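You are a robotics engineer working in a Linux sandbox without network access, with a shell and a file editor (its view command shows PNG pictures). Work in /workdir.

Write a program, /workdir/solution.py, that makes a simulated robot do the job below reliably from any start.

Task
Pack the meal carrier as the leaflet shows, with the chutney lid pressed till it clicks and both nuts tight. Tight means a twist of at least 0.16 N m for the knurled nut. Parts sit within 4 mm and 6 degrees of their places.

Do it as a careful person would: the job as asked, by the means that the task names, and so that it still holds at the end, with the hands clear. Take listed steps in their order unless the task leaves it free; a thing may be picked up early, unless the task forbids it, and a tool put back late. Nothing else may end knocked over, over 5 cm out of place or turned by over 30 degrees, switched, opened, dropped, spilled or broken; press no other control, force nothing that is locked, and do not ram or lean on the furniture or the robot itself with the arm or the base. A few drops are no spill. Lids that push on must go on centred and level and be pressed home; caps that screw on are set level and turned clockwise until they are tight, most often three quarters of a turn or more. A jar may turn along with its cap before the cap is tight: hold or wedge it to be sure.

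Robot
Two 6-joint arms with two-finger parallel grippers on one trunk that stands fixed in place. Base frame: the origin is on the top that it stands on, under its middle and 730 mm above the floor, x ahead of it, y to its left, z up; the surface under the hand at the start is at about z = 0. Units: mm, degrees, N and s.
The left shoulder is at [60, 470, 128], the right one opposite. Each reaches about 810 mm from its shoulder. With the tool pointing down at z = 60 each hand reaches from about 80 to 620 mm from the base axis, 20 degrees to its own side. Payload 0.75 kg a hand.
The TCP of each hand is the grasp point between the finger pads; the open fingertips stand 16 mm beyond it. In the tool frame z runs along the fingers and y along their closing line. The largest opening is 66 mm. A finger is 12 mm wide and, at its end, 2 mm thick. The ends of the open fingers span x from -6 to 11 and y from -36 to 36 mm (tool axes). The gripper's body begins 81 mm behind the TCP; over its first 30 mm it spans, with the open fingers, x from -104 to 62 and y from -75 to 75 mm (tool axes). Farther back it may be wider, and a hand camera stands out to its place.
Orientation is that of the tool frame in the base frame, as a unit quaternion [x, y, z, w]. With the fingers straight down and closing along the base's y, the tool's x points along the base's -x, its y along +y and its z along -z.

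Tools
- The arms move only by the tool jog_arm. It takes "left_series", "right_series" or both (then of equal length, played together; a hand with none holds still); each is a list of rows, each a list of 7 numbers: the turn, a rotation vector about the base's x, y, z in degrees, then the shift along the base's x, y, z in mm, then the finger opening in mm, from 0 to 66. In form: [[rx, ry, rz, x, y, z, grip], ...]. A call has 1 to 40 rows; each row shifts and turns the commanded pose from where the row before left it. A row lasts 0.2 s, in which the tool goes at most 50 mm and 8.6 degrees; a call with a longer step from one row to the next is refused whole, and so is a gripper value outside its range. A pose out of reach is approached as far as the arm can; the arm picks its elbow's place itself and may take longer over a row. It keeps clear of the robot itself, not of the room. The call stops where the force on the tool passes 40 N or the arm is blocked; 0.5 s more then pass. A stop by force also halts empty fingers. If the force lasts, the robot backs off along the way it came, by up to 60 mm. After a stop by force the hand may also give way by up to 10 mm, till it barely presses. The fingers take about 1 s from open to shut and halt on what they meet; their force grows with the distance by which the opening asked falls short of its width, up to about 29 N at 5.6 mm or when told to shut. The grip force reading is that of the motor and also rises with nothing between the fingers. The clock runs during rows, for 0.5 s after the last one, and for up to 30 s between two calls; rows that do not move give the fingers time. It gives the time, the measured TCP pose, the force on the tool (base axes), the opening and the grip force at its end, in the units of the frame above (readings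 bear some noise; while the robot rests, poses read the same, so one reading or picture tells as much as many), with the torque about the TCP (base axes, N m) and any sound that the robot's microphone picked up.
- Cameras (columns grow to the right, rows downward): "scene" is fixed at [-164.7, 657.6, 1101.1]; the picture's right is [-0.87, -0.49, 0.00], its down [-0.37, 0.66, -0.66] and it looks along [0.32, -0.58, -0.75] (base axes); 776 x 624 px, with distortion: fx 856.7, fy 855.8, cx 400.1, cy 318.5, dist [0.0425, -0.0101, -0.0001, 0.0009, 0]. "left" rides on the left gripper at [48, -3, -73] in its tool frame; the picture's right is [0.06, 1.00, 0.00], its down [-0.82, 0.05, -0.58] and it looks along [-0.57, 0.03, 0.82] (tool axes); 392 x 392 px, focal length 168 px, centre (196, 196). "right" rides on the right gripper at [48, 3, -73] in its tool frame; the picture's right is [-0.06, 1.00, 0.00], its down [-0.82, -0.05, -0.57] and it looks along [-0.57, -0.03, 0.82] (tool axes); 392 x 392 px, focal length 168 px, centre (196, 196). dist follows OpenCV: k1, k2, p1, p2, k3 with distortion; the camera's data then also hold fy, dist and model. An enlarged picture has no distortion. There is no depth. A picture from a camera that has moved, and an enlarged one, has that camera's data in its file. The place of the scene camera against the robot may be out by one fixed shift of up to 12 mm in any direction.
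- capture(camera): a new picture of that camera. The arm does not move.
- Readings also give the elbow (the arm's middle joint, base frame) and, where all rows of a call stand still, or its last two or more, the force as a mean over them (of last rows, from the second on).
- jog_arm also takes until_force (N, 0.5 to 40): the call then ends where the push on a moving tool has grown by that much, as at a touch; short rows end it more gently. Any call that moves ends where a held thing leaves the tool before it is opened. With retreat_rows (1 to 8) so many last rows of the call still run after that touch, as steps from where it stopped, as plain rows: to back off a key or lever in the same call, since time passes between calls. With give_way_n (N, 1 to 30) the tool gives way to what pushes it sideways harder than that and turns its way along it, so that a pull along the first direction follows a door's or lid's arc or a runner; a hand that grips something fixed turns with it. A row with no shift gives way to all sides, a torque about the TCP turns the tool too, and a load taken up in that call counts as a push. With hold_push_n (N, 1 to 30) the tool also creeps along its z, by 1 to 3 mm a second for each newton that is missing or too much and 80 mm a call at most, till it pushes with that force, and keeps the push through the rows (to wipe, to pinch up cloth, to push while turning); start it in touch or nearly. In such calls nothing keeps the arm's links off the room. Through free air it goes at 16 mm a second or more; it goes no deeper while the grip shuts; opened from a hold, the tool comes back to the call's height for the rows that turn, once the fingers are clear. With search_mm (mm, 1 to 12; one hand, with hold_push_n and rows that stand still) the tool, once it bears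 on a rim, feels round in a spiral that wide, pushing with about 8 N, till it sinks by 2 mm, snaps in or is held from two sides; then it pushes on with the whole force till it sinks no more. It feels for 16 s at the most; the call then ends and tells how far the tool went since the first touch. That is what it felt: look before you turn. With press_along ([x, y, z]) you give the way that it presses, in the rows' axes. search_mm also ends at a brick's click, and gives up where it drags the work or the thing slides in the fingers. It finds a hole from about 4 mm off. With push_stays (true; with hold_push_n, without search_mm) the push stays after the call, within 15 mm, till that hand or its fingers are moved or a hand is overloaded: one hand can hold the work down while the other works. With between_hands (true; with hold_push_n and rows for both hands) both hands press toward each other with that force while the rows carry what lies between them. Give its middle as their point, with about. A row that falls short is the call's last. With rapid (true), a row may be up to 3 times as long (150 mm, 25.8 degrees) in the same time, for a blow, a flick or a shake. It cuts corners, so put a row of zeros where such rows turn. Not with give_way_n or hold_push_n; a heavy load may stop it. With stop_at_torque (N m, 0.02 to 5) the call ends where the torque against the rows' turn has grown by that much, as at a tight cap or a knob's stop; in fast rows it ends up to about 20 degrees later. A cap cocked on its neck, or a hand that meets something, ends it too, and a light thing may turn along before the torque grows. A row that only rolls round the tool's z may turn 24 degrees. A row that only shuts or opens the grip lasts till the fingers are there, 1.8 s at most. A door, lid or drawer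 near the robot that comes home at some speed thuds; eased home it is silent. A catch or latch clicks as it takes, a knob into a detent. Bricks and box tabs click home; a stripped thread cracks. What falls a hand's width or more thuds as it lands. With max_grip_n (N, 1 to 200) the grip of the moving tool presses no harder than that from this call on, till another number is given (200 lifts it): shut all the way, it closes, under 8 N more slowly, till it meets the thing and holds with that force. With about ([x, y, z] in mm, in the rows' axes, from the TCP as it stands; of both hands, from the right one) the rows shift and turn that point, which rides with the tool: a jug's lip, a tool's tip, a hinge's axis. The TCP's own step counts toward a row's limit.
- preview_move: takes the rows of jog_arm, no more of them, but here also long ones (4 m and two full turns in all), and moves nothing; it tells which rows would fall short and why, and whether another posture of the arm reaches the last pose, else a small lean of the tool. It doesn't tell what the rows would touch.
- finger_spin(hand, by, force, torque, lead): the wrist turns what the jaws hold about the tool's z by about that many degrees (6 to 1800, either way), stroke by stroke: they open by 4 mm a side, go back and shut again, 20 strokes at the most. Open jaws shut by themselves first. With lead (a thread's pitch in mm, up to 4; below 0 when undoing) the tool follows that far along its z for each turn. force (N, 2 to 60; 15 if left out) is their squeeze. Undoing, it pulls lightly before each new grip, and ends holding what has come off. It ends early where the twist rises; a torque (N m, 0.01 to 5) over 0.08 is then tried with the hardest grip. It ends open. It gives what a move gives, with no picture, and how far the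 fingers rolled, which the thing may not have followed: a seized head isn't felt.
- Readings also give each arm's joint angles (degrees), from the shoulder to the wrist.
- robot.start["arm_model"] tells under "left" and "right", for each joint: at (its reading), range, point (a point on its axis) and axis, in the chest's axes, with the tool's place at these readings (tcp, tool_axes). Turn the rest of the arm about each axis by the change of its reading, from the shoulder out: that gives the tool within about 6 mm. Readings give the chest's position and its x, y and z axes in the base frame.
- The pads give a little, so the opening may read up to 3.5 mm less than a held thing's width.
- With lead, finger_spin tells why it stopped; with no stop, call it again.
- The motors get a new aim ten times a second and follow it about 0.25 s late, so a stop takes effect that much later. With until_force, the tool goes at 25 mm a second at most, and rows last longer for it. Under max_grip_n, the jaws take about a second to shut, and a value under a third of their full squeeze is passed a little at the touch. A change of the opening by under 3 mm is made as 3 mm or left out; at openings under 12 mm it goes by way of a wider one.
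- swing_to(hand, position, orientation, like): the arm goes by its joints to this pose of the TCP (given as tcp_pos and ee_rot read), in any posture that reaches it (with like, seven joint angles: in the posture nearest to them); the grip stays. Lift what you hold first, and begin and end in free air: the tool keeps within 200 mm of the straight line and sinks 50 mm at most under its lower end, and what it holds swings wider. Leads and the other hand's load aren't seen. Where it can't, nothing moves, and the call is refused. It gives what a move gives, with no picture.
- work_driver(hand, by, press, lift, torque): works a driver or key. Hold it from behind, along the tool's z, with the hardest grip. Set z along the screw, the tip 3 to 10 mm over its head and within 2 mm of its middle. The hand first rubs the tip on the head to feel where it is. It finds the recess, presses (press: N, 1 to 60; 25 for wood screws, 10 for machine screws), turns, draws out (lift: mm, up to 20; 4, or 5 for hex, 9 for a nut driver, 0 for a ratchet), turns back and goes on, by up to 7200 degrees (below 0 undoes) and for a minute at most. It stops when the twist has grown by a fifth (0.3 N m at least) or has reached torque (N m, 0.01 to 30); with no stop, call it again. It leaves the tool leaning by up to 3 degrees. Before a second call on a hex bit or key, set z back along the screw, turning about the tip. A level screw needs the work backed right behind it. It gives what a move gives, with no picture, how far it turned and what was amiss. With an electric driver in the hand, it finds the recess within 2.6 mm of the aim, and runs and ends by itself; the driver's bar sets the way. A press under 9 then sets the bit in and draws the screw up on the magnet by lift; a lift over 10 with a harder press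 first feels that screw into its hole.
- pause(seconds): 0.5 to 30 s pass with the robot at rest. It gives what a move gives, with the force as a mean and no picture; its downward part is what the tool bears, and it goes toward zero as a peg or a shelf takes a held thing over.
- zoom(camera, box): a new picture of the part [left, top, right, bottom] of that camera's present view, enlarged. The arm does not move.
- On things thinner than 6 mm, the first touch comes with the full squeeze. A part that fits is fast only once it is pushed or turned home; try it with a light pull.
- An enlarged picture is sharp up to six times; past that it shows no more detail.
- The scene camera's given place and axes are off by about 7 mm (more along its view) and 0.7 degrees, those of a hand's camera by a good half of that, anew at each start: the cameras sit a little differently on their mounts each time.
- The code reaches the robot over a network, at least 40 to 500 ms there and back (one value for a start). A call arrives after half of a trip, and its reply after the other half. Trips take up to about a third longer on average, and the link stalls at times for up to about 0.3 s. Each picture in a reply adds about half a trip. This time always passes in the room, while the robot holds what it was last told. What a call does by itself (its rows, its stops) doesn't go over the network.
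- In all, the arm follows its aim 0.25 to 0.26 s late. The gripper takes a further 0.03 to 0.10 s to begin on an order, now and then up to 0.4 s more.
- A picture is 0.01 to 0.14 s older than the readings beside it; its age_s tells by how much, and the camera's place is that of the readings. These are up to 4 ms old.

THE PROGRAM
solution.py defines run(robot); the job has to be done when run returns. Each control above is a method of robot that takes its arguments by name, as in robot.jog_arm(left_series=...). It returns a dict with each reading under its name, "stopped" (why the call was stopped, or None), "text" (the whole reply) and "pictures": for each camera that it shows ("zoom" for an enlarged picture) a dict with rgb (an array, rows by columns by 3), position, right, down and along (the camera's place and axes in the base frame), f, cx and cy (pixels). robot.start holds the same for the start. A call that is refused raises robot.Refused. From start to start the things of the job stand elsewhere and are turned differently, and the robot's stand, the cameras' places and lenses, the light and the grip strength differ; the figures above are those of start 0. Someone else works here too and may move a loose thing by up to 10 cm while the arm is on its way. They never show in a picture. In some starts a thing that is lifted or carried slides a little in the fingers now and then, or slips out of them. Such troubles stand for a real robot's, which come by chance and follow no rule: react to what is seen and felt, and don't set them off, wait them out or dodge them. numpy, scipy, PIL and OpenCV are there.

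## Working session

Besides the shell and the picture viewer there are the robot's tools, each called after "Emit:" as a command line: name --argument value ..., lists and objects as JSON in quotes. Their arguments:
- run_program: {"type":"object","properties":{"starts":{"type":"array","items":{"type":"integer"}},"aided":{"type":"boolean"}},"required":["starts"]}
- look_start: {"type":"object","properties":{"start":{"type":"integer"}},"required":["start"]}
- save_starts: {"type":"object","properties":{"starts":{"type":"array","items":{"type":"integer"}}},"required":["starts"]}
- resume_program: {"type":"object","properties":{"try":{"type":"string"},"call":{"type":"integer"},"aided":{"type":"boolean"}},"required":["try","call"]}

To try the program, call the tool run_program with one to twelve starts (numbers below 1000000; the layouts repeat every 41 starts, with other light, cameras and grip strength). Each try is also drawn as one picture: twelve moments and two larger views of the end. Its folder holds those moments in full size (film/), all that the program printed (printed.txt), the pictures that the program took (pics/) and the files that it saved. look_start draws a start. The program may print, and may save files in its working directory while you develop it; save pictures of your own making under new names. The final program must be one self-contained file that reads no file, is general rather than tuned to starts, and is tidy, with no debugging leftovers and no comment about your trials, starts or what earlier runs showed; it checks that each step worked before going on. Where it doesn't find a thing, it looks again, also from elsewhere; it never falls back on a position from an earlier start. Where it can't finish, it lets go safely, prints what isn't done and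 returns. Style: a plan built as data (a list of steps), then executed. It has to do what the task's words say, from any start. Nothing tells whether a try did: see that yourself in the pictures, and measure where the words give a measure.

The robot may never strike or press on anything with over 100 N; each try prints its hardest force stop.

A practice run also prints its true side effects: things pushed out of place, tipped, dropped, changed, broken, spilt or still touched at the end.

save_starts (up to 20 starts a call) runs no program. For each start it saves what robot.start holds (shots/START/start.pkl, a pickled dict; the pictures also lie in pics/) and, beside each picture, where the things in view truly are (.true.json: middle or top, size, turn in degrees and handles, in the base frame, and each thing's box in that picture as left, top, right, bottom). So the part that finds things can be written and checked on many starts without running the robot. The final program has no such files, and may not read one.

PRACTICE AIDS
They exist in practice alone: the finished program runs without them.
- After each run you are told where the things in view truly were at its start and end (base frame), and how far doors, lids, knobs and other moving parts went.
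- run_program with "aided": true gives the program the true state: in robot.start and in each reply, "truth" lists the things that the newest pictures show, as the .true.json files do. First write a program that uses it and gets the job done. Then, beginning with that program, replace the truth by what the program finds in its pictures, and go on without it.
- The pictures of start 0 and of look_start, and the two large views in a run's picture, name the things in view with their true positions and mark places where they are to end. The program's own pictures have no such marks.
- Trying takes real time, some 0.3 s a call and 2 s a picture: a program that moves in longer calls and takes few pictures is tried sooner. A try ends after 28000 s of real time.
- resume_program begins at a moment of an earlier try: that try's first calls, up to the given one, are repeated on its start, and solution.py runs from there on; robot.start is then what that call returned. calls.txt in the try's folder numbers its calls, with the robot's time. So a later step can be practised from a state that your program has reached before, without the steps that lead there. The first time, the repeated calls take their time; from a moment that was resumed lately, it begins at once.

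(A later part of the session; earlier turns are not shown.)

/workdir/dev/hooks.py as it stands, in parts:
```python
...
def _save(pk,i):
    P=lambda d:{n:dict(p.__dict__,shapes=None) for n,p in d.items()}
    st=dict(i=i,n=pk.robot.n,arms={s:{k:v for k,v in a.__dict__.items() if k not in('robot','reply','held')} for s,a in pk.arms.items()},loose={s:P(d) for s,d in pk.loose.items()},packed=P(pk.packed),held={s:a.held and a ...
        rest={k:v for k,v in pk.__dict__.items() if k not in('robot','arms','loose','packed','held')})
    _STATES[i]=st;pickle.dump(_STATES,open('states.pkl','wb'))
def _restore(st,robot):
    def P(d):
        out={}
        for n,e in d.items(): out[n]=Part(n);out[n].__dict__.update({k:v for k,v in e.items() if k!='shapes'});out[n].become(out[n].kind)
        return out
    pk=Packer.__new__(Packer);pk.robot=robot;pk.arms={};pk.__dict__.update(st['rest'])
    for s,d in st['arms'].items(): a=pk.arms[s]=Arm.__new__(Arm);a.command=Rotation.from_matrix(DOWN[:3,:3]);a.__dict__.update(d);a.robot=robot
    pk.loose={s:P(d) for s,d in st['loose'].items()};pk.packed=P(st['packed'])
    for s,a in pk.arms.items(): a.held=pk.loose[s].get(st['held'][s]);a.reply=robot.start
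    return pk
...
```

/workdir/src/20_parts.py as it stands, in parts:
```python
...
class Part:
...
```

```bash
cd /workdir && cat src/40_arm.py; cat build.sh; cat dev/lg.sh; cat dev/mock.py | head -80
```

```text
# ---------------------------------------------------------------- the arms

DOWN = pose(np.diag([-1.0, 1.0, -1.0]))
OPEN = 66.0
WRIST = [3, 4, 5]


def hand(place, yaw=0.0, lean=0.0):
    """A tool pose: the camera looks toward yaw, and the fingers point that way by lean from straight down."""
    return upright(place, yaw) @ turn(Y, -lean) @ DOWN


def backed(tool, mm):
    """The tool pose moved straight up or, where it leans far over, back along its fingers."""
    return tool @ shift(z=-mm) if tilt_of(tool) < 153 else shift(z=mm) @ tool


class Trouble(Exception):
    """A step did not work out."""


class Lost(Trouble):
    """A part is not where it was expected."""


class Cramped(Trouble):
    """The gripper has no room to take a part."""


class Arm:
    """One arm, moved in true poses: its joints' reading errors are calibrated and their friction is made up for."""

    JOINTS = [0, 1, 3, 4, 5, 6]
    FRICTION = np.radians([0.2, 0.95, 0.45, 0.13, 0.2, 0.2])

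    def __init__(self, robot, side):
        self.robot, self.side, self.sign = robot, side, 1 if side == "left" else -1
        model, chest = robot.start["arm_model"][side], np.array(robot.start["chest position"])
        self.zero = np.radians(model["at"])[self.JOINTS]
        self.pivots, self.axes = np.array(model["point"])[self.JOINTS] + chest, np.array(model["axis"])[self.JOINTS]
        self.axes /= norm(self.axes, axis=1)[:, None]
        self.tool = pose(Rotation.from_matrix(np.transpose(model["tool_axes"])).as_matrix(), model["tcp"] + chest)
        self.offsets, self.slack = np.zeros(6), np.zeros(6)
        self.opening, self.command = OPEN, Rotation.from_matrix(DOWN[:3, :3])
        self.heard, self.knocks = "", 0
        self.carrier = None  # where the carrier stands, as this arm last saw it
        self.held = self.hold = self.source = None  # the held part, its pose in the tool's frame, where it was taken
        self.take(robot.start)
        picture = robot.start["pictures"][side]
        self.focal, self.pixels = picture["f"], len(picture["rgb"])
        self.mount = self.seen_mount = find_mount(picture, inv(self.pose) @ camera_pose(picture), self.width)[0]

    def forward(self, angles):
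        """The tool's pose at these joint angles, and how each joint turns and shifts it."""
        T, axes, pivots = np.eye(4), [], []
        for axis, pivot, angle in zip(self.axes, self.pivots, angles - self.zero):
            axes.append(T[:3, :3] @ axis)
            pivots.append(apply(T, pivot))
            T = T @ twist(np.r_[axis * angle, 0, 0, 0], pivot)
        T = T @ self.tool
        return T, np.r_[np.transpose(axes), np.cross(axes, T[:3, 3] - pivots).T]

    def solve(self, goal, angles):
        """The joint angles near the given ones that bring the tool to goal, or as near as they can."""
        scale = np.r_[300, 300, 300, 1, 1, 1]
        for _ in range(60):
            now, rates = self.forward(angles)
            rates = rates * scale[:, None]
            step = np.linalg.solve(rates.T @ rates + 25 * np.eye(6), rates.T @ (scale * difference(goal, now)))
            angles = angles + step * min(1, 0.3 / max(abs(step).max(), 1e-9))
            if abs(step).max() < 1e-5:
                break
        return angles

    def bearings(self, goal):
        """The direction from the shoulder to goal, and how far the hand is turned from it (degrees)."""
        arm = goal[:2, 3] - self.pivots[0, :2]
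        heading = np.degrees(np.arctan2(arm[1], arm[0]))
        return heading, wrap(yaw_of(goal) + 180 - heading)

    def strain(self, goal):
        """Below 1 where the arm reaches goal, elbow up, with room to spare in every joint."""
        heading, roll = self.bearings(goal)
        angles = self.solve(goal, np.radians([-self.sign * heading, 10, 70, 0, 90, self.sign * roll]))
        miss = norm(difference(goal, self.forward(angles)[0])[3:])
        shoulder, elbow, _, pitch, roll = np.degrees(angles[1:])
        return max(miss, 28 / max(elbow, 1), elbow / 168, shoulder / 64, -shoulder / 95, pitch / 118, abs(roll) / 160)

    def effort(self, goal):
        """A cost by which to choose among goals."""
        strain = self.strain(goal)
        return strain + 10 * max(0, strain - 1) + abs(self.bearings(goal)[1]) / 1000

    def eased(self, goal):
        """The goal, with the tool leaning away from the shoulder as far as it takes to reach it."""
        axis = turn(Z, self.bearings(goal)[0])[:3, 1]
        options = [twist(np.r_[-np.radians(lean) * axis, 0, 0, 0], goal[:3, 3]) @ goal for lean in range(0, 61, 10)]
        return min(options, key=lambda option: max(self.strain(option), 0.95))

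    def take(self, reply):
        self.reply, self.width = reply, reply[self.side + "_gripper_width"]
        self.heard += "".join(line for line in reply["text"].splitlines() if line.startswith("heard"))
        read = pose(Rotation.from_quat(reply[self.side + "_ee_rot"]).as_matrix(), reply[self.side + "_tcp_pos"])
        self.angles = self.solve(read, np.radians(reply[self.side + "_joint angles"])[self.JOINTS])
        return reply

    @property
    def pose(self):
        return self.forward(self.angles + self.offsets)[0]

    def jog(self, rows, **options):
        """Plays the rows and keeps track of the commanded orientation; tells why it stopped early, if it did."""
        series = [[*map(float, row), float(self.opening)] for row in rows]
        self.take(self.robot.jog_arm(**{self.side + "_series": series}, **options))
        for row in series:
            self.command = Rotation.from_rotvec(row[:3], degrees=True) * self.command
        if self.reply["stopped"]:
            self.command = Rotation.from_quat(self.reply[self.side + "_ee_rot"])
        if self.reply["stopped"] or "hold_push_n" in options:
            self.slack = np.zeros(6)
        return self.reply["stopped"]

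    def renew_command(self):
        """Commands the present pose afresh, so that the commanded orientation is known exactly."""
        place, turned, angles = (self.reply[f"{self.side}_{key}"] for key in ("tcp_pos", "ee_rot", "joint angles"))
        with suppress(self.robot.Refused):
            self.take(self.robot.swing_to(hand=self.side, position=place, orientation=turned, like=angles))
            self.command, self.slack = Rotation.from_quat(turned), np.zeros(6)

    def roll(self, degrees, pace=23.0, **options):
        """Lets the fingers reach their opening, then turns the wrist alone, clockwise as seen from behind."""
        count = int(abs(degrees) / pace) + 1
        row = np.r_[self.command.apply(Z) * degrees / count, 0, 0, 0]
        return self.jog([np.zeros(6)] + [row] * count, **options)

    def roll_to(self, yaw, pace=23.0, **options):
        return self.roll(wrap(yaw_of(self.pose) + 180 - yaw), pace, **options)

    def path(self, goals, pace):
        """Poses along straight lines through the goals, gently started and stopped, the wrist within its range."""
        now = self.pose
        for goal in goals:
            swing = sum(self.bearings(goal)) - sum(self.bearings(now))
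            unswung = goal @ turn(goal[2, :3], -swing)
            step = difference(unswung, now)
            degrees = np.degrees(norm(step[:3])) + abs(swing)
            count = int(1.5 * max(norm(step[3:]) / pace, degrees / min(7.0, pace / 3))) + 1
            for time in np.arange(1, count + 1) / count:
                share = time * time * (3 - 2 * time)
                point = blend(now, unswung, share)
                yield point @ turn(point[2, :3], share * swing)
            now = goal

    def follow(self, waypoints, friction=FRICTION):
        """Plays a path of joint angles. Each joint's command leads by its friction while it moves, then lets up."""
        start, angles, lead, commands = self.angles, self.angles, self.slack, [self.angles + self.slack]
        for ahead in waypoints:
            angles, lead = ahead, np.clip(lead + 3.5 * (ahead - angles), -friction, friction)
            commands.append(angles + lead)
        rows, poses = [], [self.forward(command)[0] for command in [*commands, commands[-1], angles]]
        for before, after in zip(poses, poses[1:]):
            step = difference(after, before) * np.r_[[180 / np.pi] * 3, 1, 1, 1]
            pieces = int(max(norm(step[:3]) / 8.5, norm(step[3:]) / 49)) + 1
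            rows += [step / pieces] * pieces
        for first in range(0, len(rows), 40):
            if self.jog(rows[first:first + 40]):
                self.knocks += "force" in self.reply["stopped"]
                raise Trouble(f"the {self.side} arm was stopped ({self.reply['stopped']})")
        slid = abs(self.angles - start) > 0.3 * self.FRICTION
        self.slack = np.clip(np.where(slid, 0.5, 1) * (angles - self.angles), -self.FRICTION, self.FRICTION)

    def go(self, *goals, pace=35.0):
        """Takes the tool through the goals, at this many mm a row at the most."""
        waypoints = [self.angles]
        for point in self.path(goals, pace):
            waypoints.append(self.solve(point, waypoints[-1] + self.offsets) - self.offsets)
        self.follow(waypoints[1:])

    def miss(self, goal, spot):
        """How far the tool is turned from goal about the vertical (as mm at the rods), and a spot of it shifted."""
        return np.r_[SPAN * difference(goal, self.pose)[2], apply(goal, spot) - apply(self.pose, spot)]

    def trim(self, goal, spot, joints, friction):
        """A fine move of a few joints alone, which takes away as many terms of the miss; the tool may lean for it."""
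        now, rates = self.forward(self.angles + self.offsets)
        rates = np.r_[SPAN * rates[2:3], rates[3:] + np.cross(rates[:3].T, now[:3, :3] @ spot).T][:len(joints), joints]
        miss, step = self.miss(goal, spot)[:len(joints)], np.zeros(6)
        step[joints] = np.linalg.solve(rates.T @ rates + 50 * np.eye(len(joints)), rates.T @ miss)
        self.follow(np.linspace(self.angles, self.angles + step, int(norm(miss) / 2) + 2)[1:], friction)

    def reach(self, goal, pace, within, spot=(0, 0, 0)):
        """Goes to goal, then trims till a spot of the tool rests that near (mm) to its place."""
        for _ in range(3):
            miss = difference(goal, self.pose)
            if norm(miss[3:]) > 5 or norm(miss[:2]) > np.radians(1.5) or abs(miss[2]) > np.radians(8):
                self.go(goal, pace=pace)
        friction = 0.8 * self.FRICTION
        for attempt in range(7):
            miss = self.miss(goal, spot)
            level = abs(miss[3]) < 2 or attempt > 2
            if level and norm(miss[:3]) < within:
                break
            self.trim(goal, spot, WRIST if level else [1, *WRIST], friction)
            if norm(self.miss(goal, spot) - miss) < 0.3 * norm(miss[:3] if level else miss):
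                friction = np.minimum(1.4 * friction, 2.5 * self.FRICTION)

    def sink(self, goal, pace):
        """Goes straight down to the height of goal, keeping what was trimmed."""
        self.go(shift(z=goal[2, 3] - self.pose[2, 3]) @ self.pose, pace=pace)

    def back_off(self, mm):
        self.go(backed(self.pose, mm), pace=10)

    def placing(self, seat, height):
        """The tool pose that has the held part at this height over a seat of the carrier."""
        return self.carrier @ shift(z=height - seat[2, 3]) @ seat @ inv(self.hold)

    def torque(self):
        """The torque on the resting tool about the vertical, as a mean of several readings."""
        readings = [self.reply[self.side + "_ft_torque"][2]]
        for _ in range(2):
            self.jog([np.zeros(6)] * 2)
            readings.append(self.reply[self.side + "_ft_torque"][2])
        return np.mean(readings)

    def grip(self, opening, force=200):
        self.opening = opening
        self.jog([np.zeros(6)] * 2, max_grip_n=force)

    def look(self, points=None, margin=20):
        """A view from the hand's camera; with points, enlarged to the part of the picture that holds them."""
        box = None
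        if points is not None:
            local, size = apply(inv(self.pose @ self.mount), points), self.pixels
            pixels = np.clip(local[:, :2] / np.maximum(local[:, 2:], 1) * self.focal + size / 2, 0, size)
            margins = 2 * margin * self.focal / np.median(norm(local, axis=1))
            side = int(np.clip(np.ptp(pixels, axis=0).max() + margins, size / 4, size))
            corner = np.clip((pixels.min(0) + pixels.max(0) - side) / 2, 0, size - side).astype(int).tolist()
            box = [*corner, corner[0] + side, corner[1] + side] if side < 0.85 * size else None
        reply = self.robot.zoom(camera=self.side, box=box) if box else self.robot.capture(camera=self.side)
        view = View(reply["pictures"]["zoom" if box else self.side], self.pose @ self.mount, self.angles)
        Fingers(self.width, self.pose).mask(view)
        return view

    def calibrate(self, views, parts):
        """Finds the joints' offsets and the camera's mount from views that were fitted to the parts."""
        spread = np.r_[np.radians([0.5, 0.6, 0.6, 1.5, 1.5, 4, 0.2, 0.2, 0.2]), 0.7, 0.5, 0.7, np.radians(10), 40, 40]
        noise = np.r_[np.radians([0.2] * 3), 1, 1, 1]
        middle = np.mean([part.pose[:3, 3] for part in parts], axis=0)

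        def unpack(state):
            x = state * spread
            mount = twist(x[6:12], self.seen_mount[:3, 3]) @ self.seen_mount
            return x[:6], mount, twist(np.r_[0, 0, x[12:], 0], middle)

        def misses(state):
            offsets, mount, motion = unpack(state)
            each = np.ravel([difference(motion @ view.pose, self.forward(view.angles + offsets)[0] @ mount) / noise
                             for view in views])
            return np.r_[2 * np.arcsinh(each / 2), state]

        self.offsets, self.mount, motion = unpack(least_squares(misses, np.zeros(len(spread)), x_scale=1.0).x)
        for body in [*views, *parts]:
            body.pose = motion @ body.pose


#!/bin/bash
# build.sh final | build.sh dev [extra files]
cd /workdir
if [ "$1" = final ]; then cat src/*.py > solution.py; else shift; cat src/*.py "$@" dev/hooks.py > solution.py; fi
python -c "compile(open('solution.py').read(),'s','exec')"
#!/bin/bash
# lg.sh RUN FROMSTEP TOSTEP [width] : compact log
awk -v a="$2" -v b="$3" '/^=== STEP/{s=$3} s>=a && s<=b' runs/$1*/log.txt | grep -v "zoom\|capture\|^      l rot" | sed -E 's/ +/ /g; s/\[ /[/g; s/ \]/]/g; s/(frame|ricetin|lentiltin|datetin|chutneypo|chutneyli|carrierli)=/\1=/g; s/ricetin/ri/g; s/lentiltin/le/g; s/datetin/da/g; s/carrierli/lid/g; s/chutneypo/pot/g; s/chutneyli/cap/g; s/frame=/fr=/g; s/handle=/ha=/g; s/=0\././g; s/ jog//; s/\.0([],])/\1/g' | cut -c1-${4:-230}
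# smoke test of the control flow: ideal kinematics, no pictures
import sys,pickle,os,glob,json
os.makedirs('/tmp/mock',exist_ok=True);os.chdir('/tmp/mock')
G={}
for f in sorted(glob.glob('/workdir/src/*.py')): exec(compile(open(f).read(),f,'exec'),G)
globals().update(G)
START=pickle.load(open('/workdir/shots/0/start.pkl','rb'))
FAULTS=set(sys.argv[1:])
W={n:upright(p,y) for n,p,y in [('rice tin',(240,235,4),-90),('date tin',(390,236,4),-90),('chutney pot',(311,100,4),0),('chutney lid',(211,100,4),0),('spoon',(416,96,4),-90),('lentil tin',(238,-357,4),-90),('carrier lid',(372,-356,4),-90),('handle',(466,-341,4),-90),('first nut',(241,-222,4),0),('second nut',(341,-222,4),0),('frame',(356,-66,0),-83)]}
SEAT={s.part:s.seat for s in PLAN[::-1] if s.action=='put on'}
K={n:Part(n).kind for n in W};LIE={f:[n for n in W if K[n]==FALLS[f].kind][0] for f in FAULTS if f in FALLS};FAULTS|=set(LIE.values());LIE={n:f for f,n in LIE.items()}
class Robot:
    class Refused(Exception): pass
    def __init__(s):
        s.start=START;s.r=dict(START,stopped=None,text='');s.t=0;s.held={};s.n=0;s.tq=0
        s.T={h:pose(Rotation.from_quat(START[h+'_ee_rot']).as_matrix(),START[h+'_tcp_pos']) for h in('left','right')}
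    def out(s,h,stop=None,text=''):
        a=ARMS[h];q=np.degrees(a.solve(s.T[h],a.angles));s.n+=1
        s.r=dict(s.r,stopped=stop,text=text,clock=s.t,pictures={});s.r.update({h+'_tcp_pos':s.T[h][:3,3].round(1).tolist(),h+'_ee_rot':Rotation.from_matrix(s.T[h][:3,:3]).as_quat().tolist(),h+'_joint angles':np.insert(q,2,0).tolist(),h+'_ft_torque':[0,0,s.tq]});return s.r
    def swing_to(s,hand,position,orientation,like): json.dumps([position,orientation,like]);return s.out(hand)
    def jog_arm(s,left_series=None,right_series=None,**o):
        json.dumps([left_series,right_series,o]);h='left' if left_series else 'right';rows=left_series or right_series;assert 1<=len(rows)<=40
        for r in rows:
            assert norm(r[3:6])<=50 and norm(r[:3])<=24 and 0<=r[6]<=66,r;s.t+=.2
            if r[6]==0 and h not in s.held:
                c=[n for n in W if min(norm((W[n]@turn(Z,d)@g)[:3,3]-s.T[h][:3,3]) for g in HANDLING[K[n]].grips+leaning(HANDLING[K[n]].grips)+[SLANTED]*(K[n]=='lying spoon') for d in HANDLING[K[n]].turns)<6]
                if c and K[c[0]]=='lying spoon' and tilt_of(s.T[h])<170: W['spoon']=W['spoon']@FALLS['lying spoon'].pose;K['spoon']='spoon'
                if c: s.held[h]=c[0],inv(s.T[h])@W[c[0]]
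            if r[6]>0 and h in s.held:
                n,_=s.held.pop(h);s.tq=0
                if K[n] in FALLS and tilt_of(W[n])<30 and n!='spoon': print('relocated',K[n],W[n][:3,3])
                elif K[n] in FALLS:
                    print('released',K[n],'tilt',tilt_of(W[n]@FALLS[K[n]].pose),'low',Part(n,W[n],K[n]).outline()[:,2].min(),'gripper low',apply(s.T[h],gripper_points(46))[:,2].min(),'strain',ARMS[h].strain(s.T[h]))
                    K[n]=K[n][9:]+' on edge' if 'upturned' in K[n] else K[n] if n=='spoon' else FALLS[K[n]].kind;W[n]=upright((*W[n][:2,3],4),yaw_of(W[n]))
                elif n in SEAT and W[n][2,3]>W['frame'][2,3]+SEAT[n][2]-5 and 'nut' not in n or 'nut' in n and W[n][2,3]>155.5 and n not in THREAD: W[n][2,3]=SEAT[n][2];THREAD.add(n)
            s.r[h+'_gripper_width']=HANDLING[K[s.held[h][0]]].width if h in s.held else r[6]
            s.T[h]=twist(np.r_[np.radians(r[:3]),r[3:6]],s.T[h][:3,3])@s.T[h]
            a=ARMS[h];q=np.degrees(a.solve(s.T[h],np.radians(QS[h][-1]) if QS[h] else a.angles))
            if QS[h] and abs(q-QS[h][-1])[:5].max()>MAXSTEP[0]: MAXSTEP[:]=abs(q-QS[h][-1])[:5].max().round(),h,s.n,q.round()
            QS[h].append(q)
            if h in s.held:
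                n,H=s.held[h]
                if 'nut' in n and n in THREAD:
                    W[n][2,3]+=r[2]/360;s.tq=max(0,(152.3-W[n][2,3])*3.6)
                    if s.tq>o.get('stop_at_torque',9): return s.out(h,'torque')
                else: W[n]=s.T[h]@H
                if n in FAULTS and W[n][2,3]>22: FAULTS.discard(n);K[n]=LIE.get(n,K[n]);W[n]=upright(eval(os.environ['AT']) if 'AT' in os.environ else W[n][:3,3],yaw_of(W[n])+YAW*(n in LIE));s.held.pop(h);W[n][2,3]=4*(n!='frame');s.r[h+'_gripper_width']=0;return s.out(h,'left the tool')
        return s.out(h,None,'heard: snap' if 'hold_push_n' in o else '')
QS={'left':[],'right':[]};MAXSTEP=[0];YAW=float(os.environ.get('YAW',0));THREAD=set();ARMS={}
_i=Arm.__init__
def init(s,r,side): _i(s,r,side);ARMS[side]=s
Arm.__init__=init
class V:
    def __init__(s,a): s.pose=a.pose@a.mount;s.eye=s.pose[:3,3];s.base=s.pose
class F:
    def __init__(s,*a): pass
    def refine(s): return s
    solve=refine
    def quality(s,*a,**k): return .8
Arm.look=lambda s,*a:V(s);Arm.calibrate=lambda *a:None;Fingers.mask=lambda *a:None
def _detect(views,part,others,sign): part.pose=W[part.name].copy();return part.kind==K[part.name]
def _measure(a,b,stack,part,pads,leeway):
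    for v in(a,b): v.pose=inv(levelled(W['frame'])@shift(z=-W['frame'][2,3]))@v.base
    part.pose=inv(W['frame']@shift(z=-W['frame'][2,3]))@W[part.name] if pads is None else part.pose
    if 'stuck' in FAULTS and part.name=='lentil tin': part.pose=shift(z=30)@part.pose
    return F()
robot=Robot();pk=Packer(robot)
G.update(evidence=lambda v,p,pl,o:100*_detect(v,p,o,1),search=lambda *a:True,Fit=F,fitted=lambda *a:F(),detect=_detect,measure=_measure,Packer=lambda r:pk)
G['run'](robot);print('calls',robot.n,'time',round(robot.t))
for n in W: print(n,(inv(W['frame'])@W[n])[:3,3].round(1),end='; ')
print();print('joint extremes',np.array(QS['left']).min(0).round(),np.array(QS['left']).max(0).round(),np.array(QS['right']).min(0).round(),np.array(QS['right']).max(0).round(),'max step',MAXSTEP)
```

```bash
cd /workdir && python - <<'E'
s=open('dev/hooks.py').read()
s=s.replace("if k not in('robot','arms','loose','packed','held')})","if k not in('robot','arms','loose','packed','held','stand')},stand=pk.stand and pk.stand.pose)")
s=s.replace("pk.__dict__.update(st['rest'])","pk.__dict__.update(st['rest']);pk.stand=None if st.get('stand') is None else Part('spoon stand',st['stand'])")
open('dev/hooks.py','w').write(s)
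E
grep -n "stand" dev/hooks.py | cut -c1-220; ./build.sh dev /tmp/drops.py; python dev/mock.py | tail -4; cat runs/019_start1/log.txt | tail -20 | cut -c1-200
```

```text
115:        rest={k:v for k,v in pk.__dict__.items() if k not in('robot','arms','loose','packed','held','stand')},stand=pk.stand and pk.stand.pose)
122:    pk=Packer.__new__(Packer);pk.robot=robot;pk.arms={};pk.__dict__.update(st['rest']);pk.stand=None if st.get('stand') is None else Part('spoon stand',st['stand'])
The meal carrier is packed.
calls 300 time 535
rice tin [-0.  -0.1  8. ]; date tin [-0. -0. 92.]; chutney pot [ 0.1  0.  96. ]; chutney lid [ -0.3  -1.4 118. ]; spoon [ -0. -72.   8.]; lentil tin [ 0. -0. 50.]; carrier lid [0.00e+00 1.00e-01 1.34e+02]; handle [ 1.0e-01 -0.0e+00  1.5e+02]; first nut [-72.   -0.  155.2]; second nut [ 72.    0.  155.2]; frame [-0.  0.  0.]; 
joint extremes [  27.  -33.   37.  -26.   49. -110.] [ 78.  36. 129.  28. 108. 128.] [  14.  -46.   46.  -17.   48. -111.] [ 78.  41. 136.  33. 104. 138.] max step [np.float64(10.0), 'left', 0, array([ 54.,  23.,  56.,  -0., 101.,  53.])]
  File "solution.py", line 1750, in run
    try: _run(spy)
         ~~~~^^^^^
  File "solution.py", line 1569, in run
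    if not packer.perform(step):
           ~~~~~~~~~~~~~~^^^^^^
  File "solution.py", line 1547, in perform
    action(arm, step)
    ~~~~~~^^^^^^^^^^^
  File "solution.py", line 1642, in <lambda>
    old=getattr(cls,name);setattr(cls,name,lambda self,*a,**k: fn(old,self,*a,**k))
                                                               ~~^^^^^^^^^^^^^^^^^
  File "solution.py", line 1738, in _
    if i not in _STATES: _save(self,i)
                         ~~~~~^^^^^^^^
  File "solution.py", line 1722, in _save
    _STATES[i]=st;pickle.dump(_STATES,open('states.pkl','wb'))
                  ~~~~~~~~~~~^^^^^^^^^^^^^^^^^^^^^^^^^^^^^^^^^
_pickle.PicklingError: Can't pickle <class '<run_path>.Part'>: import of module '<run_path>' failed
```

```bash
cd /workdir && sed -e "s#^G\['run'\](robot)#G['log']=print;exec(open('/tmp/drops.py').read().replace('DROPS.get(key,{})','DROPS[int(__import__(\"os\").environ[\"KEY\"])]'),G) if 0 else None;P_=type(pk);G['Packer']=P_;exec(open('/tmp/drops.py').read().replace('DROPS.get(key,{})','DROPS[int(__import__(\"os\").environ[\"KEY\"])]'),G);G['Packer']=lambda r:pk;G['run'](robot)#" dev/mock.py > /tmp/mock2.py && for k in 4 5; do KEY=$k python /tmp/mock2.py 2>&1 | cut -c1-200 | head -12; done
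```

```text
start 0 {'set': 1, 'chutney lid': ('place', -45, 80), 'spoon': ('drop', (1, 0, 0), -10, 50, -30, 40)}
INJECT chutney lid ('place', -45, 80)
put on chutney lid: injected
INJECT spoon ('drop', (1, 0, 0), -10, 50, -30, 40)
put on spoon: injected
The meal carrier is packed.
calls 343 time 624
rice tin [-0.  -0.1  8. ]; date tin [-0. -0. 92.]; chutney pot [ 0.1  0.  96. ]; chutney lid [ -0.2  -1.5 118. ]; spoon [  0. -72.   8.]; lentil tin [ 0. -0. 50.]; carrier lid [ 1.00e-01 -1.00e-01  1.
joint extremes [  21.  -33.   37.  -83.    9. -117.] [ 95.  36. 135.  60. 114. 128.] [  14.  -46.   46.  -17.   48. -111.] [ 78.  41. 136.  33. 104. 138.] max step [np.float64(28.0), 'left', 83, array
start 0 {'set': 1, 'second nut': ('place', 10, -88), 'spoon': ('drop', (0, 1, 0), -3, 60, -90, 90)}
INJECT second nut ('place', 10, -88)
put on second nut: injected
INJECT spoon ('drop', (0, 1, 0), -3, 60, -90, 90)
put on spoon: injected
The meal carrier is packed.
calls 341 time 611
rice tin [-0.  -0.1  8. ]; date tin [-0. -0. 92.]; chutney pot [ 0.1  0.  96. ]; chutney lid [ -0.3  -1.4 118. ]; spoon [ -0. -72.   8.]; lentil tin [ 0. -0. 50.]; carrier lid [0.00e+00 1.00e-01 1.34e
joint extremes [  27.  -33.   37.  -26.   49. -110.] [ 78.  36. 129.  28. 108. 128.] [   3.  -46.   46.  -17.   30. -119.] [ 78.  41. 138.  76. 106. 138.] max step [np.float64(10.0), 'left', 0, array(
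```

Emit:
run_program --starts '[1,2,4,5,7,8,9,10,11,12]' --aided true

```text
start 1: the program ran to its end; ended at 1356 s after 760 calls; force stops 2, the hardest at 42 N; side effects: none; picture: runs/020_start1/film.png
truly, at the start (base frame, mm): meal carrier frame middle [352.0, -36.0, 84.0], turned -86.0 degrees; rice meal tin middle [235.0, 251.0, 25.0], turned -90.0 degrees; lentil meal tin middle [237.0, -367.0, 25.0], turned -95.0 degrees; date meal tin middle [385.0, 250.0, 25.0], turned -90.0 degrees; chutney pot middle [304.0, 115.0, 17.0], turned -90.0 degrees; meal carrier lid middle [370.0, -380.0, 12.0], turned -95.0 degrees; carrying handle middle [465.0, -373.0, 28.0], turned -95.0 degrees; carrier spoon middle [409.0, 110.0, 67.0], turned -90.0 degrees; chutney lid middle [204.0, 116.0, 12.0], turned -90.0 degrees; knurled nut middle [253.0, -233.0, 12.0], turned -95.0 degrees; knurled nut middle [353.0, -242.0, 12.0], turned -95.0 degrees; meal tin tray middle [310.0, 215.0, 17.0], turned -90.0 degrees; carrier parts tray middle [333.0, -341.0, 6.0], turned -95.0 degrees; meal carrier leaflet middle [626.0, -80.0, 133.0], turned -89.0 degrees
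truly, at the end (base frame, mm): meal carrier frame middle [219.0, -30.0, 84.0], turned -179.0 degrees; rice meal tin middle [218.0, -43.0, 26.0], turned 1.0 degrees; lentil meal tin middle [220.0, -44.0, 68.0], turned -179.0 degrees; date meal tin middle [218.0, -45.0, 110.0], turned 1.0 degrees; meal carrier lid middle [219.0, -44.0, 139.0], turned 1.0 degrees; carrying handle middle [219.0, -44.0, 171.0], turned -179.0 degrees; carrier spoon middle [218.0, 28.0, 68.0], turned 14.0 degrees; knurled nut middle [291.0, -43.0, 160.0], turned -143.0 degrees; knurled nut middle [147.0, -45.0, 160.0], turned -115.0 degrees; meal tin tray middle [303.0, 217.0, 17.0], turned -90.0 degrees; carrier parts tray middle [333.0, -341.0, 6.0], turned -95.0 degrees
put on chutney lid: injected
put on spoon: injected
put on spoon: the left arm was stopped (stopped in row 7 (left hand): the force on the tool passed its limit at 40 N (the readings are from after the stop); the commanded pose is now the measured one)
put on spoon: the left arm was stopped (stopped in row 3 (left hand): the force on the tool passed its limit at 42 N (the readings are from after the stop); the commanded pose is now the measured one)
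The meal carrier is packed.
calls 760 pics 246 cpu 227

start 2: the program ran to its end; ended at 1896 s after 818 calls; force stops 0; side effects: none; picture: runs/020_start2/film.png
truly, at the start (base frame, mm): meal carrier frame middle [339.0, -50.0, 84.0], turned -98.0 degrees; rice meal tin middle [248.0, 254.0, 25.0], turned -91.0 degrees; lentil meal tin middle [246.0, -359.0, 25.0], turned -92.0 degrees; date meal tin middle [398.0, 253.0, 25.0], turned -91.0 degrees; chutney pot middle [317.0, 118.0, 17.0], turned -91.0 degrees; meal carrier lid middle [380.0, -365.0, 12.0], turned -92.0 degrees; carrying handle middle [475.0, -353.0, 28.0], turned -92.0 degrees; carrier spoon middle [422.0, 112.0, 67.0], turned -91.0 degrees; chutney lid middle [217.0, 119.0, 12.0], turned -91.0 degrees; knurled nut middle [255.0, -225.0, 12.0], turned -92.0 degrees; knurled nut middle [355.0, -228.0, 12.0], turned -92.0 degrees; meal tin tray middle [323.0, 218.0, 17.0], turned -91.0 degrees; carrier parts tray middle [342.0, -328.0, 6.0], turned -92.0 degrees; meal carrier leaflet middle [623.0, -23.0, 133.0], turned -89.0 degrees
truly, at the end (base frame, mm): meal carrier frame middle [225.0, -32.0, 84.0], turned 178.0 degrees; rice meal tin middle [223.0, -46.0, 26.0], turned -2.0 degrees; lentil meal tin middle [224.0, -44.0, 68.0], turned 178.0 degrees; date meal tin middle [224.0, -44.0, 110.0], turned -2.0 degrees; meal carrier lid middle [225.0, -46.0, 139.0], turned -2.0 degrees; carrying handle middle [224.0, -45.0, 171.0], turned 179.0 degrees; carrier spoon middle [257.0, 48.0, 33.0], turned 125.0 degrees; knurled nut middle [296.0, -48.0, 160.0], turned -34.0 degrees; knurled nut middle [152.0, -42.0, 160.0], turned -116.0 degrees; carrier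 parts tray middle [342.0, -327.0, 6.0], turned -92.0 degrees; meal tin tray middle [323.0, 218.0, 17.0], turned -91.0 degrees
put on first nut: injected
put on spoon: injected
put on spoon: the spoon was not found
put on spoon: the spoon was not found
put on spoon: the spoon was not found
put on spoon: the spoon was not found
put on spoon: the spoon was not found
Not done: put on spoon
calls 818 pics 280 cpu 479

start 4: the program ran to its end; ended at 2417 s after 1250 calls; force stops 1, the hardest at 40 N; side effects: none; picture: runs/020_start4/film.png
truly, at the start (base frame, mm): meal carrier frame middle [363.0, -64.0, 84.0], turned -66.0 degrees; rice meal tin middle [256.0, 250.0, 25.0], turned -95.0 degrees; lentil meal tin middle [229.0, -375.0, 25.0], turned -92.0 degrees; date meal tin middle [406.0, 238.0, 25.0], turned -95.0 degrees; chutney pot middle [315.0, 110.0, 17.0], turned -95.0 degrees; meal carrier lid middle [363.0, -378.0, 12.0], turned -92.0 degrees; carrying handle middle [458.0, -366.0, 28.0], turned -92.0 degrees; carrier spoon middle [419.0, 96.0, 67.0], turned -95.0 degrees; chutney lid middle [215.0, 118.0, 12.0], turned -95.0 degrees; knurled nut middle [237.0, -240.0, 12.0], turned -92.0 degrees; knurled nut middle [337.0, -242.0, 12.0], turned -92.0 degrees; meal tin tray middle [328.0, 209.0, 17.0], turned -95.0 degrees; carrier parts tray middle [324.0, -342.0, 6.0], turned -92.0 degrees
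truly, at the end (base frame, mm): meal carrier frame middle [228.0, -39.0, 84.0], turned 179.0 degrees; rice meal tin middle [228.0, -53.0, 26.0], turned 0.0 degrees; lentil meal tin middle [228.0, -51.0, 68.0], turned 179.0 degrees; date meal tin middle [227.0, -53.0, 110.0], turned -1.0 degrees; meal carrier lid middle [227.0, -52.0, 139.0], turned -1.0 degrees; carrying handle middle [227.0, -53.0, 171.0], turned 179.0 degrees; carrier spoon middle [228.0, 22.0, 68.0], turned 175.0 degrees; knurled nut middle [300.0, -53.0, 160.0], turned -144.0 degrees; knurled nut middle [156.0, -51.0, 160.0], turned -112.0 degrees; carrier parts tray middle [324.0, -342.0, 6.0], turned -92.0 degrees; meal tin tray middle [399.0, 159.0, 17.0], turned -99.0 degrees
put on chutney lid: injected
put on spoon: injected
put on spoon: the spoon could not be picked up
put on spoon: the spoon could not be picked up
put on spoon: the spoon could not be picked up
put on spoon: the left arm was stopped (stopped in row 5 (left hand): the force on the tool passed its limit at 40 N (the readings are from after the stop); the commanded pose is now the measured one)
The meal carrier is packed.
calls 1250 pics 377 cpu 384

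start 5: the program ran to its end; ended at 1601 s after 860 calls; force stops 1, the hardest at 40 N; side effects: none; picture: runs/020_start5/film.png
truly, at the start (base frame, mm): meal carrier frame middle [344.0, -87.0, 84.0], turned -90.0 degrees; rice meal tin middle [246.0, 243.0, 25.0], turned -90.0 degrees; lentil meal tin middle [236.0, -365.0, 25.0], turned -91.0 degrees; date meal tin middle [396.0, 242.0, 25.0], turned -90.0 degrees; chutney pot middle [316.0, 107.0, 17.0], turned -90.0 degrees; meal carrier lid middle [370.0, -368.0, 12.0], turned -91.0 degrees; carrying handle middle [464.0, -354.0, 28.0], turned -91.0 degrees; carrier spoon middle [421.0, 102.0, 67.0], turned -90.0 degrees; chutney lid middle [216.0, 108.0, 12.0], turned -90.0 degrees; knurled nut middle [242.0, -231.0, 12.0], turned -91.0 degrees; knurled nut middle [342.0, -232.0, 12.0], turned -91.0 degrees; carrier parts tray middle [331.0, -332.0, 6.0], turned -91.0 degrees; meal tin tray middle [321.0, 207.0, 17.0], turned -90.0 degrees; meal carrier leaflet middle [608.0, -67.0, 133.0], turned -91.0 degrees
truly, at the end (base frame, mm): meal carrier frame middle [227.0, -43.0, 84.0], turned 179.0 degrees; rice meal tin middle [227.0, -57.0, 26.0], turned -1.0 degrees; lentil meal tin middle [227.0, -57.0, 68.0], turned 179.0 degrees; date meal tin middle [226.0, -57.0, 110.0], turned -1.0 degrees; meal carrier lid middle [229.0, -56.0, 139.0], turned -1.0 degrees; carrying handle middle [227.0, -57.0, 171.0], turned 178.0 degrees; carrier spoon middle [229.0, 14.0, 68.0], turned 4.0 degrees; knurled nut middle [299.0, -58.0, 160.0], turned -140.0 degrees; knurled nut middle [155.0, -56.0, 160.0], turned -24.0 degrees; meal tin tray middle [353.0, 188.0, 17.0],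 turned -91.0 degrees; carrier parts tray middle [330.0, -332.0, 6.0], turned -91.0 degrees; meal carrier leaflet middle [608.0, -67.0, 133.0], turned -91.0 degrees
put on second nut: injected
put on spoon: injected
put on spoon: the left arm was stopped (stopped in row 4 (left hand): the force on the tool passed its limit at 40 N (the readings are from after the stop); the commanded pose is now the measured one)
put on spoon: the spoon could not be picked up
The meal carrier is packed.
calls 860 pics 280 cpu 220

start 7: the program ran to its end; ended at 2413 s after 1173 calls; force stops 2, the hardest at 47 N; side effects: none; picture: runs/020_start7/film.png
truly, at the start (base frame, mm): meal carrier frame middle [356.0, -71.0, 84.0], turned -99.0 degrees; rice meal tin middle [229.0, 242.0, 25.0], turned -81.0 degrees; lentil meal tin middle [240.0, -373.0, 25.0], turned -90.0 degrees; date meal tin middle [378.0, 266.0, 25.0], turned -81.0 degrees; chutney pot middle [319.0, 120.0, 17.0], turned -81.0 degrees; meal carrier lid middle [374.0, -374.0, 12.0], turned -90.0 degrees; carrying handle middle [468.0, -359.0, 28.0], turned -90.0 degrees; carrier spoon middle [424.0, 131.0, 67.0], turned -81.0 degrees; chutney lid middle [221.0, 104.0, 12.0], turned -81.0 degrees; knurled nut middle [245.0, -238.0, 12.0], turned -90.0 degrees; knurled nut middle [345.0, -238.0, 12.0], turned -90.0 degrees; carrier parts tray middle [334.0, -338.0, 6.0], turned -90.0 degrees; meal tin tray middle [309.0, 219.0, 17.0], turned -81.0 degrees; meal carrier leaflet middle [618.0, -81.0, 133.0], turned -88.0 degrees
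truly, at the end (base frame, mm): meal carrier frame middle [236.0, -37.0, 84.0], turned 178.0 degrees; rice meal tin middle [236.0, -50.0, 26.0], turned -2.0 degrees; lentil meal tin middle [235.0, -50.0, 68.0], turned 178.0 degrees; date meal tin middle [236.0, -51.0, 110.0], turned -2.0 degrees; meal carrier lid middle [236.0, -50.0, 139.0], turned -2.0 degrees; carrying handle middle [234.0, -50.0, 171.0], turned 178.0 degrees; carrier spoon middle [323.0, 239.0, 8.0], turned 52.0 degrees; knurled nut middle [307.0, -53.0, 160.0], turned -129.0 degrees; knurled nut middle [163.0, -48.0, 160.0], turned -113.0 degrees; meal tin tray middle [333.0, 175.0, 17.0], turned -89.0 degrees; carrier parts tray middle [334.0, -338.0, 6.0], turned -90.0 degrees; meal carrier leaflet middle [618.0, -81.0, 133.0], turned -88.0 degrees
put on first nut: injected
put on spoon: injected
put on spoon: the spoon could not be picked up
put on spoon: the left arm was stopped (stopped in row 39 (left hand): the arm was blocked; the commanded pose is now the measured one)
put on spoon: the left arm was stopped (stopped in row 7 (left hand): the force on the tool passed its limit at 47 N (the readings are from after the stop); the commanded pose is now the measured one)
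put on spoon: the left arm was stopped (stopped in row 8 (left hand): the force on the tool passed its limit at 44 N (the readings are from after the stop); the commanded pose is now the measured one)
put on spoon: the left arm was stopped (stopped in row 13 (left hand): the arm was blocked (hand on something outside); the commanded pose is now the measured one)
Not done: put on spoon
calls 1173 pics 342 cpu 318

start 8: the program ran to its end; ended at 1166 s after 686 calls; force stops 0; side effects: none; picture: runs/020_start8/film.png
truly, at the start (base frame, mm): meal carrier frame middle [348.0, -49.0, 84.0], turned -94.0 degrees; rice meal tin middle [250.0, 243.0, 25.0], turned -90.0 degrees; lentil meal tin middle [244.0, -374.0, 25.0], turned -91.0 degrees; date meal tin middle [400.0, 242.0, 25.0], turned -90.0 degrees; chutney pot middle [319.0, 108.0, 17.0], turned -90.0 degrees; meal carrier lid middle [378.0, -376.0, 12.0], turned -91.0 degrees; carrying handle middle [472.0, -362.0, 28.0], turned -91.0 degrees; carrier spoon middle [424.0, 102.0, 67.0], turned -90.0 degrees; chutney lid middle [219.0, 108.0, 12.0], turned -90.0 degrees; knurled nut middle [250.0, -239.0, 12.0], turned -91.0 degrees; knurled nut middle [350.0, -241.0, 12.0], turned -91.0 degrees; meal tin tray middle [324.0, 208.0, 17.0], turned -90.0 degrees; carrier parts tray middle [339.0, -340.0, 6.0], turned -91.0 degrees; meal carrier leaflet middle [626.0, -84.0, 133.0], turned -91.0 degrees
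truly, at the end (base frame, mm): meal carrier frame middle [229.0, -38.0, 84.0], turned 178.0 degrees; rice meal tin middle [229.0, -50.0, 26.0], turned -2.0 degrees; lentil meal tin middle [229.0, -51.0, 68.0], turned 179.0 degrees; date meal tin middle [230.0, -52.0, 110.0], turned -2.0 degrees; meal carrier lid middle [230.0, -52.0, 139.0], turned -2.0 degrees; carrying handle middle [229.0, -52.0, 171.0], turned 178.0 degrees; carrier spoon middle [232.0, 23.0, 68.0], turned -7.0 degrees; knurled nut middle [301.0, -53.0, 160.0], turned -143.0 degrees; knurled nut middle [157.0, -49.0, 160.0], turned -94.0 degrees; meal tin tray middle [325.0, 209.0, 17.0], turned -90.0 degrees; carrier parts tray middle [339.0, -340.0, 6.0], turned -91.0 degrees
put on handle: injected
put on spoon: injected
put on spoon: the spoon did not go down to its place
The meal carrier is packed.
calls 686 pics 231 cpu 176

start 9: the program ran to its end; ended at 1374 s after 667 calls; force stops 0; side effects: none; picture: runs/020_start9/film.png
truly, at the start (base frame, mm): meal carrier frame middle [380.0, -5.0, 84.0], turned -103.0 degrees; rice meal tin middle [268.0, 296.0, 25.0], turned -92.0 degrees; lentil meal tin middle [231.0, -302.0, 25.0], turned -94.0 degrees; date meal tin middle [418.0, 292.0, 25.0], turned -92.0 degrees; chutney pot middle [334.0, 159.0, 17.0], turned -92.0 degrees; meal carrier lid middle [364.0, -311.0, 12.0], turned -94.0 degrees; carrying handle middle [459.0, -302.0, 28.0], turned -94.0 degrees; carrier spoon middle [438.0, 151.0, 67.0], turned -92.0 degrees; chutney lid middle [234.0, 162.0, 12.0], turned -92.0 degrees; knurled nut middle [243.0, -167.0, 12.0], turned -94.0 degrees; knurled nut middle [343.0, -174.0, 12.0], turned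 -94.0 degrees; meal tin tray middle [342.0, 259.0, 17.0], turned -92.0 degrees; carrier parts tray middle [327.0, -273.0, 6.0], turned -94.0 degrees; meal carrier leaflet middle [625.0, -10.0, 133.0], turned -90.0 degrees
truly, at the end (base frame, mm): meal carrier frame middle [216.0, -24.0, 84.0], turned -179.0 degrees; rice meal tin middle [217.0, -36.0, 26.0], turned 2.0 degrees; lentil meal tin middle [217.0, -37.0, 68.0], turned -179.0 degrees; date meal tin middle [216.0, -37.0, 110.0], turned 1.0 degrees; meal carrier lid middle [218.0, -37.0, 139.0], turned 1.0 degrees; carrying handle middle [217.0, -37.0, 171.0], turned -178.0 degrees; carrier spoon middle [214.0, 35.0, 68.0], turned -180.0 degrees; knurled nut middle [145.0, -39.0, 160.0], turned 155.0 degrees; knurled nut middle [289.0, -35.0, 160.0], turned -115.0 degrees; carrier parts tray middle [327.0, -273.0, 6.0], turned -94.0 degrees; meal tin tray middle [342.0, 259.0, 17.0], turned -92.0 degrees
put on chutney lid: injected
put on second nut: injected
The meal carrier is packed.
calls 667 pics 228 cpu 153

start 10: the program ran to its end; ended at 369 s after 135 calls; force stops 0; side effects: none; picture: runs/020_start10/film.png
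truly, at the start (base frame, mm): meal carrier frame middle [338.0, -52.0, 84.0], turned -105.0 degrees; rice meal tin middle [265.0, 255.0, 25.0], turned -90.0 degrees; lentil meal tin middle [232.0, -375.0, 25.0], turned -91.0 degrees; date meal tin middle [415.0, 255.0, 25.0], turned -90.0 degrees; chutney pot middle [335.0, 120.0, 17.0], turned -90.0 degrees; meal carrier lid middle [366.0, -376.0, 12.0], turned -91.0 degrees; carrying handle middle [460.0, -363.0, 28.0], turned -91.0 degrees; carrier spoon middle [440.0, 115.0, 67.0], turned -90.0 degrees; chutney lid middle [235.0, 120.0, 12.0], turned -90.0 degrees; knurled nut middle [238.0, -240.0, 12.0], turned -91.0 degrees; knurled nut middle [338.0, -241.0, 12.0], turned -91.0 degrees; carrier parts tray middle [327.0, -341.0, 6.0], turned -91.0 degrees; meal tin tray middle [340.0, 220.0, 17.0], turned -90.0 degrees; meal carrier leaflet middle [623.0, -89.0, 133.0], turned -91.0 degrees
truly, at the end (base frame, mm): meal carrier frame middle [218.0, -26.0, 84.0], turned -179.0 degrees; rice meal tin middle [342.0, 232.0, 46.0], turned -85.0 degrees; lentil meal tin middle [232.0, -375.0, 25.0], turned -91.0 degrees; date meal tin middle [435.0, 260.0, 25.0], turned -91.0 degrees; chutney pot middle [335.0, 120.0, 17.0], turned -90.0 degrees; meal carrier lid middle [366.0, -376.0, 12.0], turned -91.0 degrees; carrying handle middle [460.0, -363.0, 28.0], turned -91.0 degrees; carrier spoon middle [439.0, 115.0, 67.0], turned -90.0 degrees; chutney lid middle [235.0, 120.0, 12.0], turned -90.0 degrees; knurled nut middle [238.0, -240.0, 12.0], turned -91.0 degrees; knurled nut middle [338.0, -241.0, 12.0], turned -91.0 degrees; meal tin tray middle [339.0, 220.0, 17.0], turned -90.0 degrees; carrier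 parts tray middle [327.0, -341.0, 6.0], turned -91.0 degrees
put on rice tin: injected
put on rice tin: the left arm was stopped (stopped in row 9 (left hand): the held thing left the tool; the commanded pose is now the measured one)
put on rice tin: the rice tin was not found
put on rice tin: the rice tin was not found
put on rice tin: the rice tin was not found
put on rice tin: the rice tin was not found
Not done: put on rice tin; put on lentil tin; put on date tin; put on chutney pot; put on chutney lid; press chutney lid; put on carrier lid; put on handle; put on first nut; screw down first nut; put on second nut; screw down second nut; put on spoon
calls 135 pics 46 cpu 74

start 11: the program ran to its end; ended at 1162 s after 648 calls; force stops 0; side effects: none; picture: runs/020_start11/film.png
truly, at the start (base frame, mm): meal carrier frame middle [344.0, -65.0, 84.0], turned -97.0 degrees; rice meal tin middle [260.0, 234.0, 25.0], turned -90.0 degrees; lentil meal tin middle [247.0, -374.0, 25.0], turned -88.0 degrees; date meal tin middle [410.0, 235.0, 25.0], turned -90.0 degrees; chutney pot middle [330.0, 100.0, 17.0], turned -90.0 degrees; meal carrier lid middle [381.0, -370.0, 12.0], turned -88.0 degrees; carrying handle middle [475.0, -352.0, 28.0], turned -88.0 degrees; carrier spoon middle [435.0, 95.0, 67.0], turned -90.0 degrees; chutney lid middle [230.0, 99.0, 12.0], turned -90.0 degrees; knurled nut middle [247.0, -239.0, 12.0], turned -88.0 degrees; knurled nut middle [347.0, -236.0, 12.0], turned -88.0 degrees; meal tin tray middle [335.0, 200.0, 17.0], turned -90.0 degrees; meal carrier leaflet middle [615.0, -90.0, 133.0], turned -89.0 degrees; carrier parts tray middle [340.0, -336.0, 6.0], turned -88.0 degrees
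truly, at the end (base frame, mm): meal carrier frame middle [214.0, -28.0, 84.0], turned 179.0 degrees; rice meal tin middle [213.0, -41.0, 26.0], turned -1.0 degrees; lentil meal tin middle [214.0, -42.0, 68.0], turned 179.0 degrees; date meal tin middle [214.0, -42.0, 110.0], turned -1.0 degrees; meal carrier lid middle [214.0, -41.0, 139.0], turned -1.0 degrees; carrying handle middle [214.0, -40.0, 171.0], turned 179.0 degrees; carrier spoon middle [212.0, 30.0, 68.0], turned 177.0 degrees; knurled nut middle [142.0, -41.0, 160.0], turned -128.0 degrees; knurled nut middle [286.0, -43.0, 160.0], turned -111.0 degrees; meal tin tray middle [335.0, 200.0, 17.0], turned -90.0 degrees; carrier parts tray middle [340.0, -336.0, 6.0], turned -88.0 degrees
put on rice tin: the left arm was stopped (stopped in row 7 (left hand): the held thing left the tool; the commanded pose is now the measured one)
put on lentil tin: the right arm was stopped (stopped in row 7 (right hand): the held thing left the tool; the commanded pose is now the measured one)
The meal carrier is packed.
calls 648 pics 215 cpu 160

start 12: the program ran to its end; ended at 1373 s after 688 calls; force stops 0; side effects: none; picture: runs/020_start12/film.png
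truly, at the start (base frame, mm): meal carrier frame middle [380.0, -54.0, 84.0], turned -101.0 degrees; rice meal tin middle [243.0, 252.0, 25.0], turned -91.0 degrees; lentil meal tin middle [247.0, -358.0, 25.0], turned -95.0 degrees; date meal tin middle [393.0, 249.0, 25.0], turned -91.0 degrees; chutney pot middle [311.0, 116.0, 17.0], turned -91.0 degrees; meal carrier lid middle [381.0, -370.0, 12.0], turned -95.0 degrees; carrying handle middle [476.0, -364.0, 28.0], turned -95.0 degrees; carrier spoon middle [416.0, 109.0, 67.0], turned -91.0 degrees; chutney lid middle [211.0, 117.0, 12.0], turned -91.0 degrees; knurled nut middle [263.0, -224.0, 12.0], turned -95.0 degrees; knurled nut middle [363.0, -233.0, 12.0], turned -95.0 degrees; carrier parts tray middle [344.0, -332.0, 6.0], turned -95.0 degrees; meal carrier leaflet middle [626.0, -43.0, 133.0], turned -91.0 degrees
truly, at the end (base frame, mm): meal carrier frame middle [226.0, -31.0, 84.0], turned 180.0 degrees; rice meal tin middle [226.0, -43.0, 26.0], turned 0.0 degrees; lentil meal tin middle [227.0, -44.0, 68.0], turned 180.0 degrees; date meal tin middle [225.0, -44.0, 110.0], turned -1.0 degrees; meal carrier lid middle [226.0, -46.0, 139.0], turned 0.0 degrees; carrying handle middle [226.0, -45.0, 171.0], turned 180.0 degrees; carrier spoon middle [226.0, 28.0, 68.0], turned 179.0 degrees; knurled nut middle [298.0, -45.0, 160.0], turned 156.0 degrees; knurled nut middle [154.0, -44.0, 160.0], turned -118.0 degrees; meal tin tray middle [318.0, 216.0, 17.0], turned -91.0 degrees; carrier parts tray middle [344.0, -332.0, 6.0], turned -95.0 degrees
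put on lentil tin: injected
put on carrier lid: injected
put on carrier lid: the carrier lid was not found
put on carrier lid: the carrier lid was not found
The meal carrier is packed.
calls 688 pics 242 cpu 166
```

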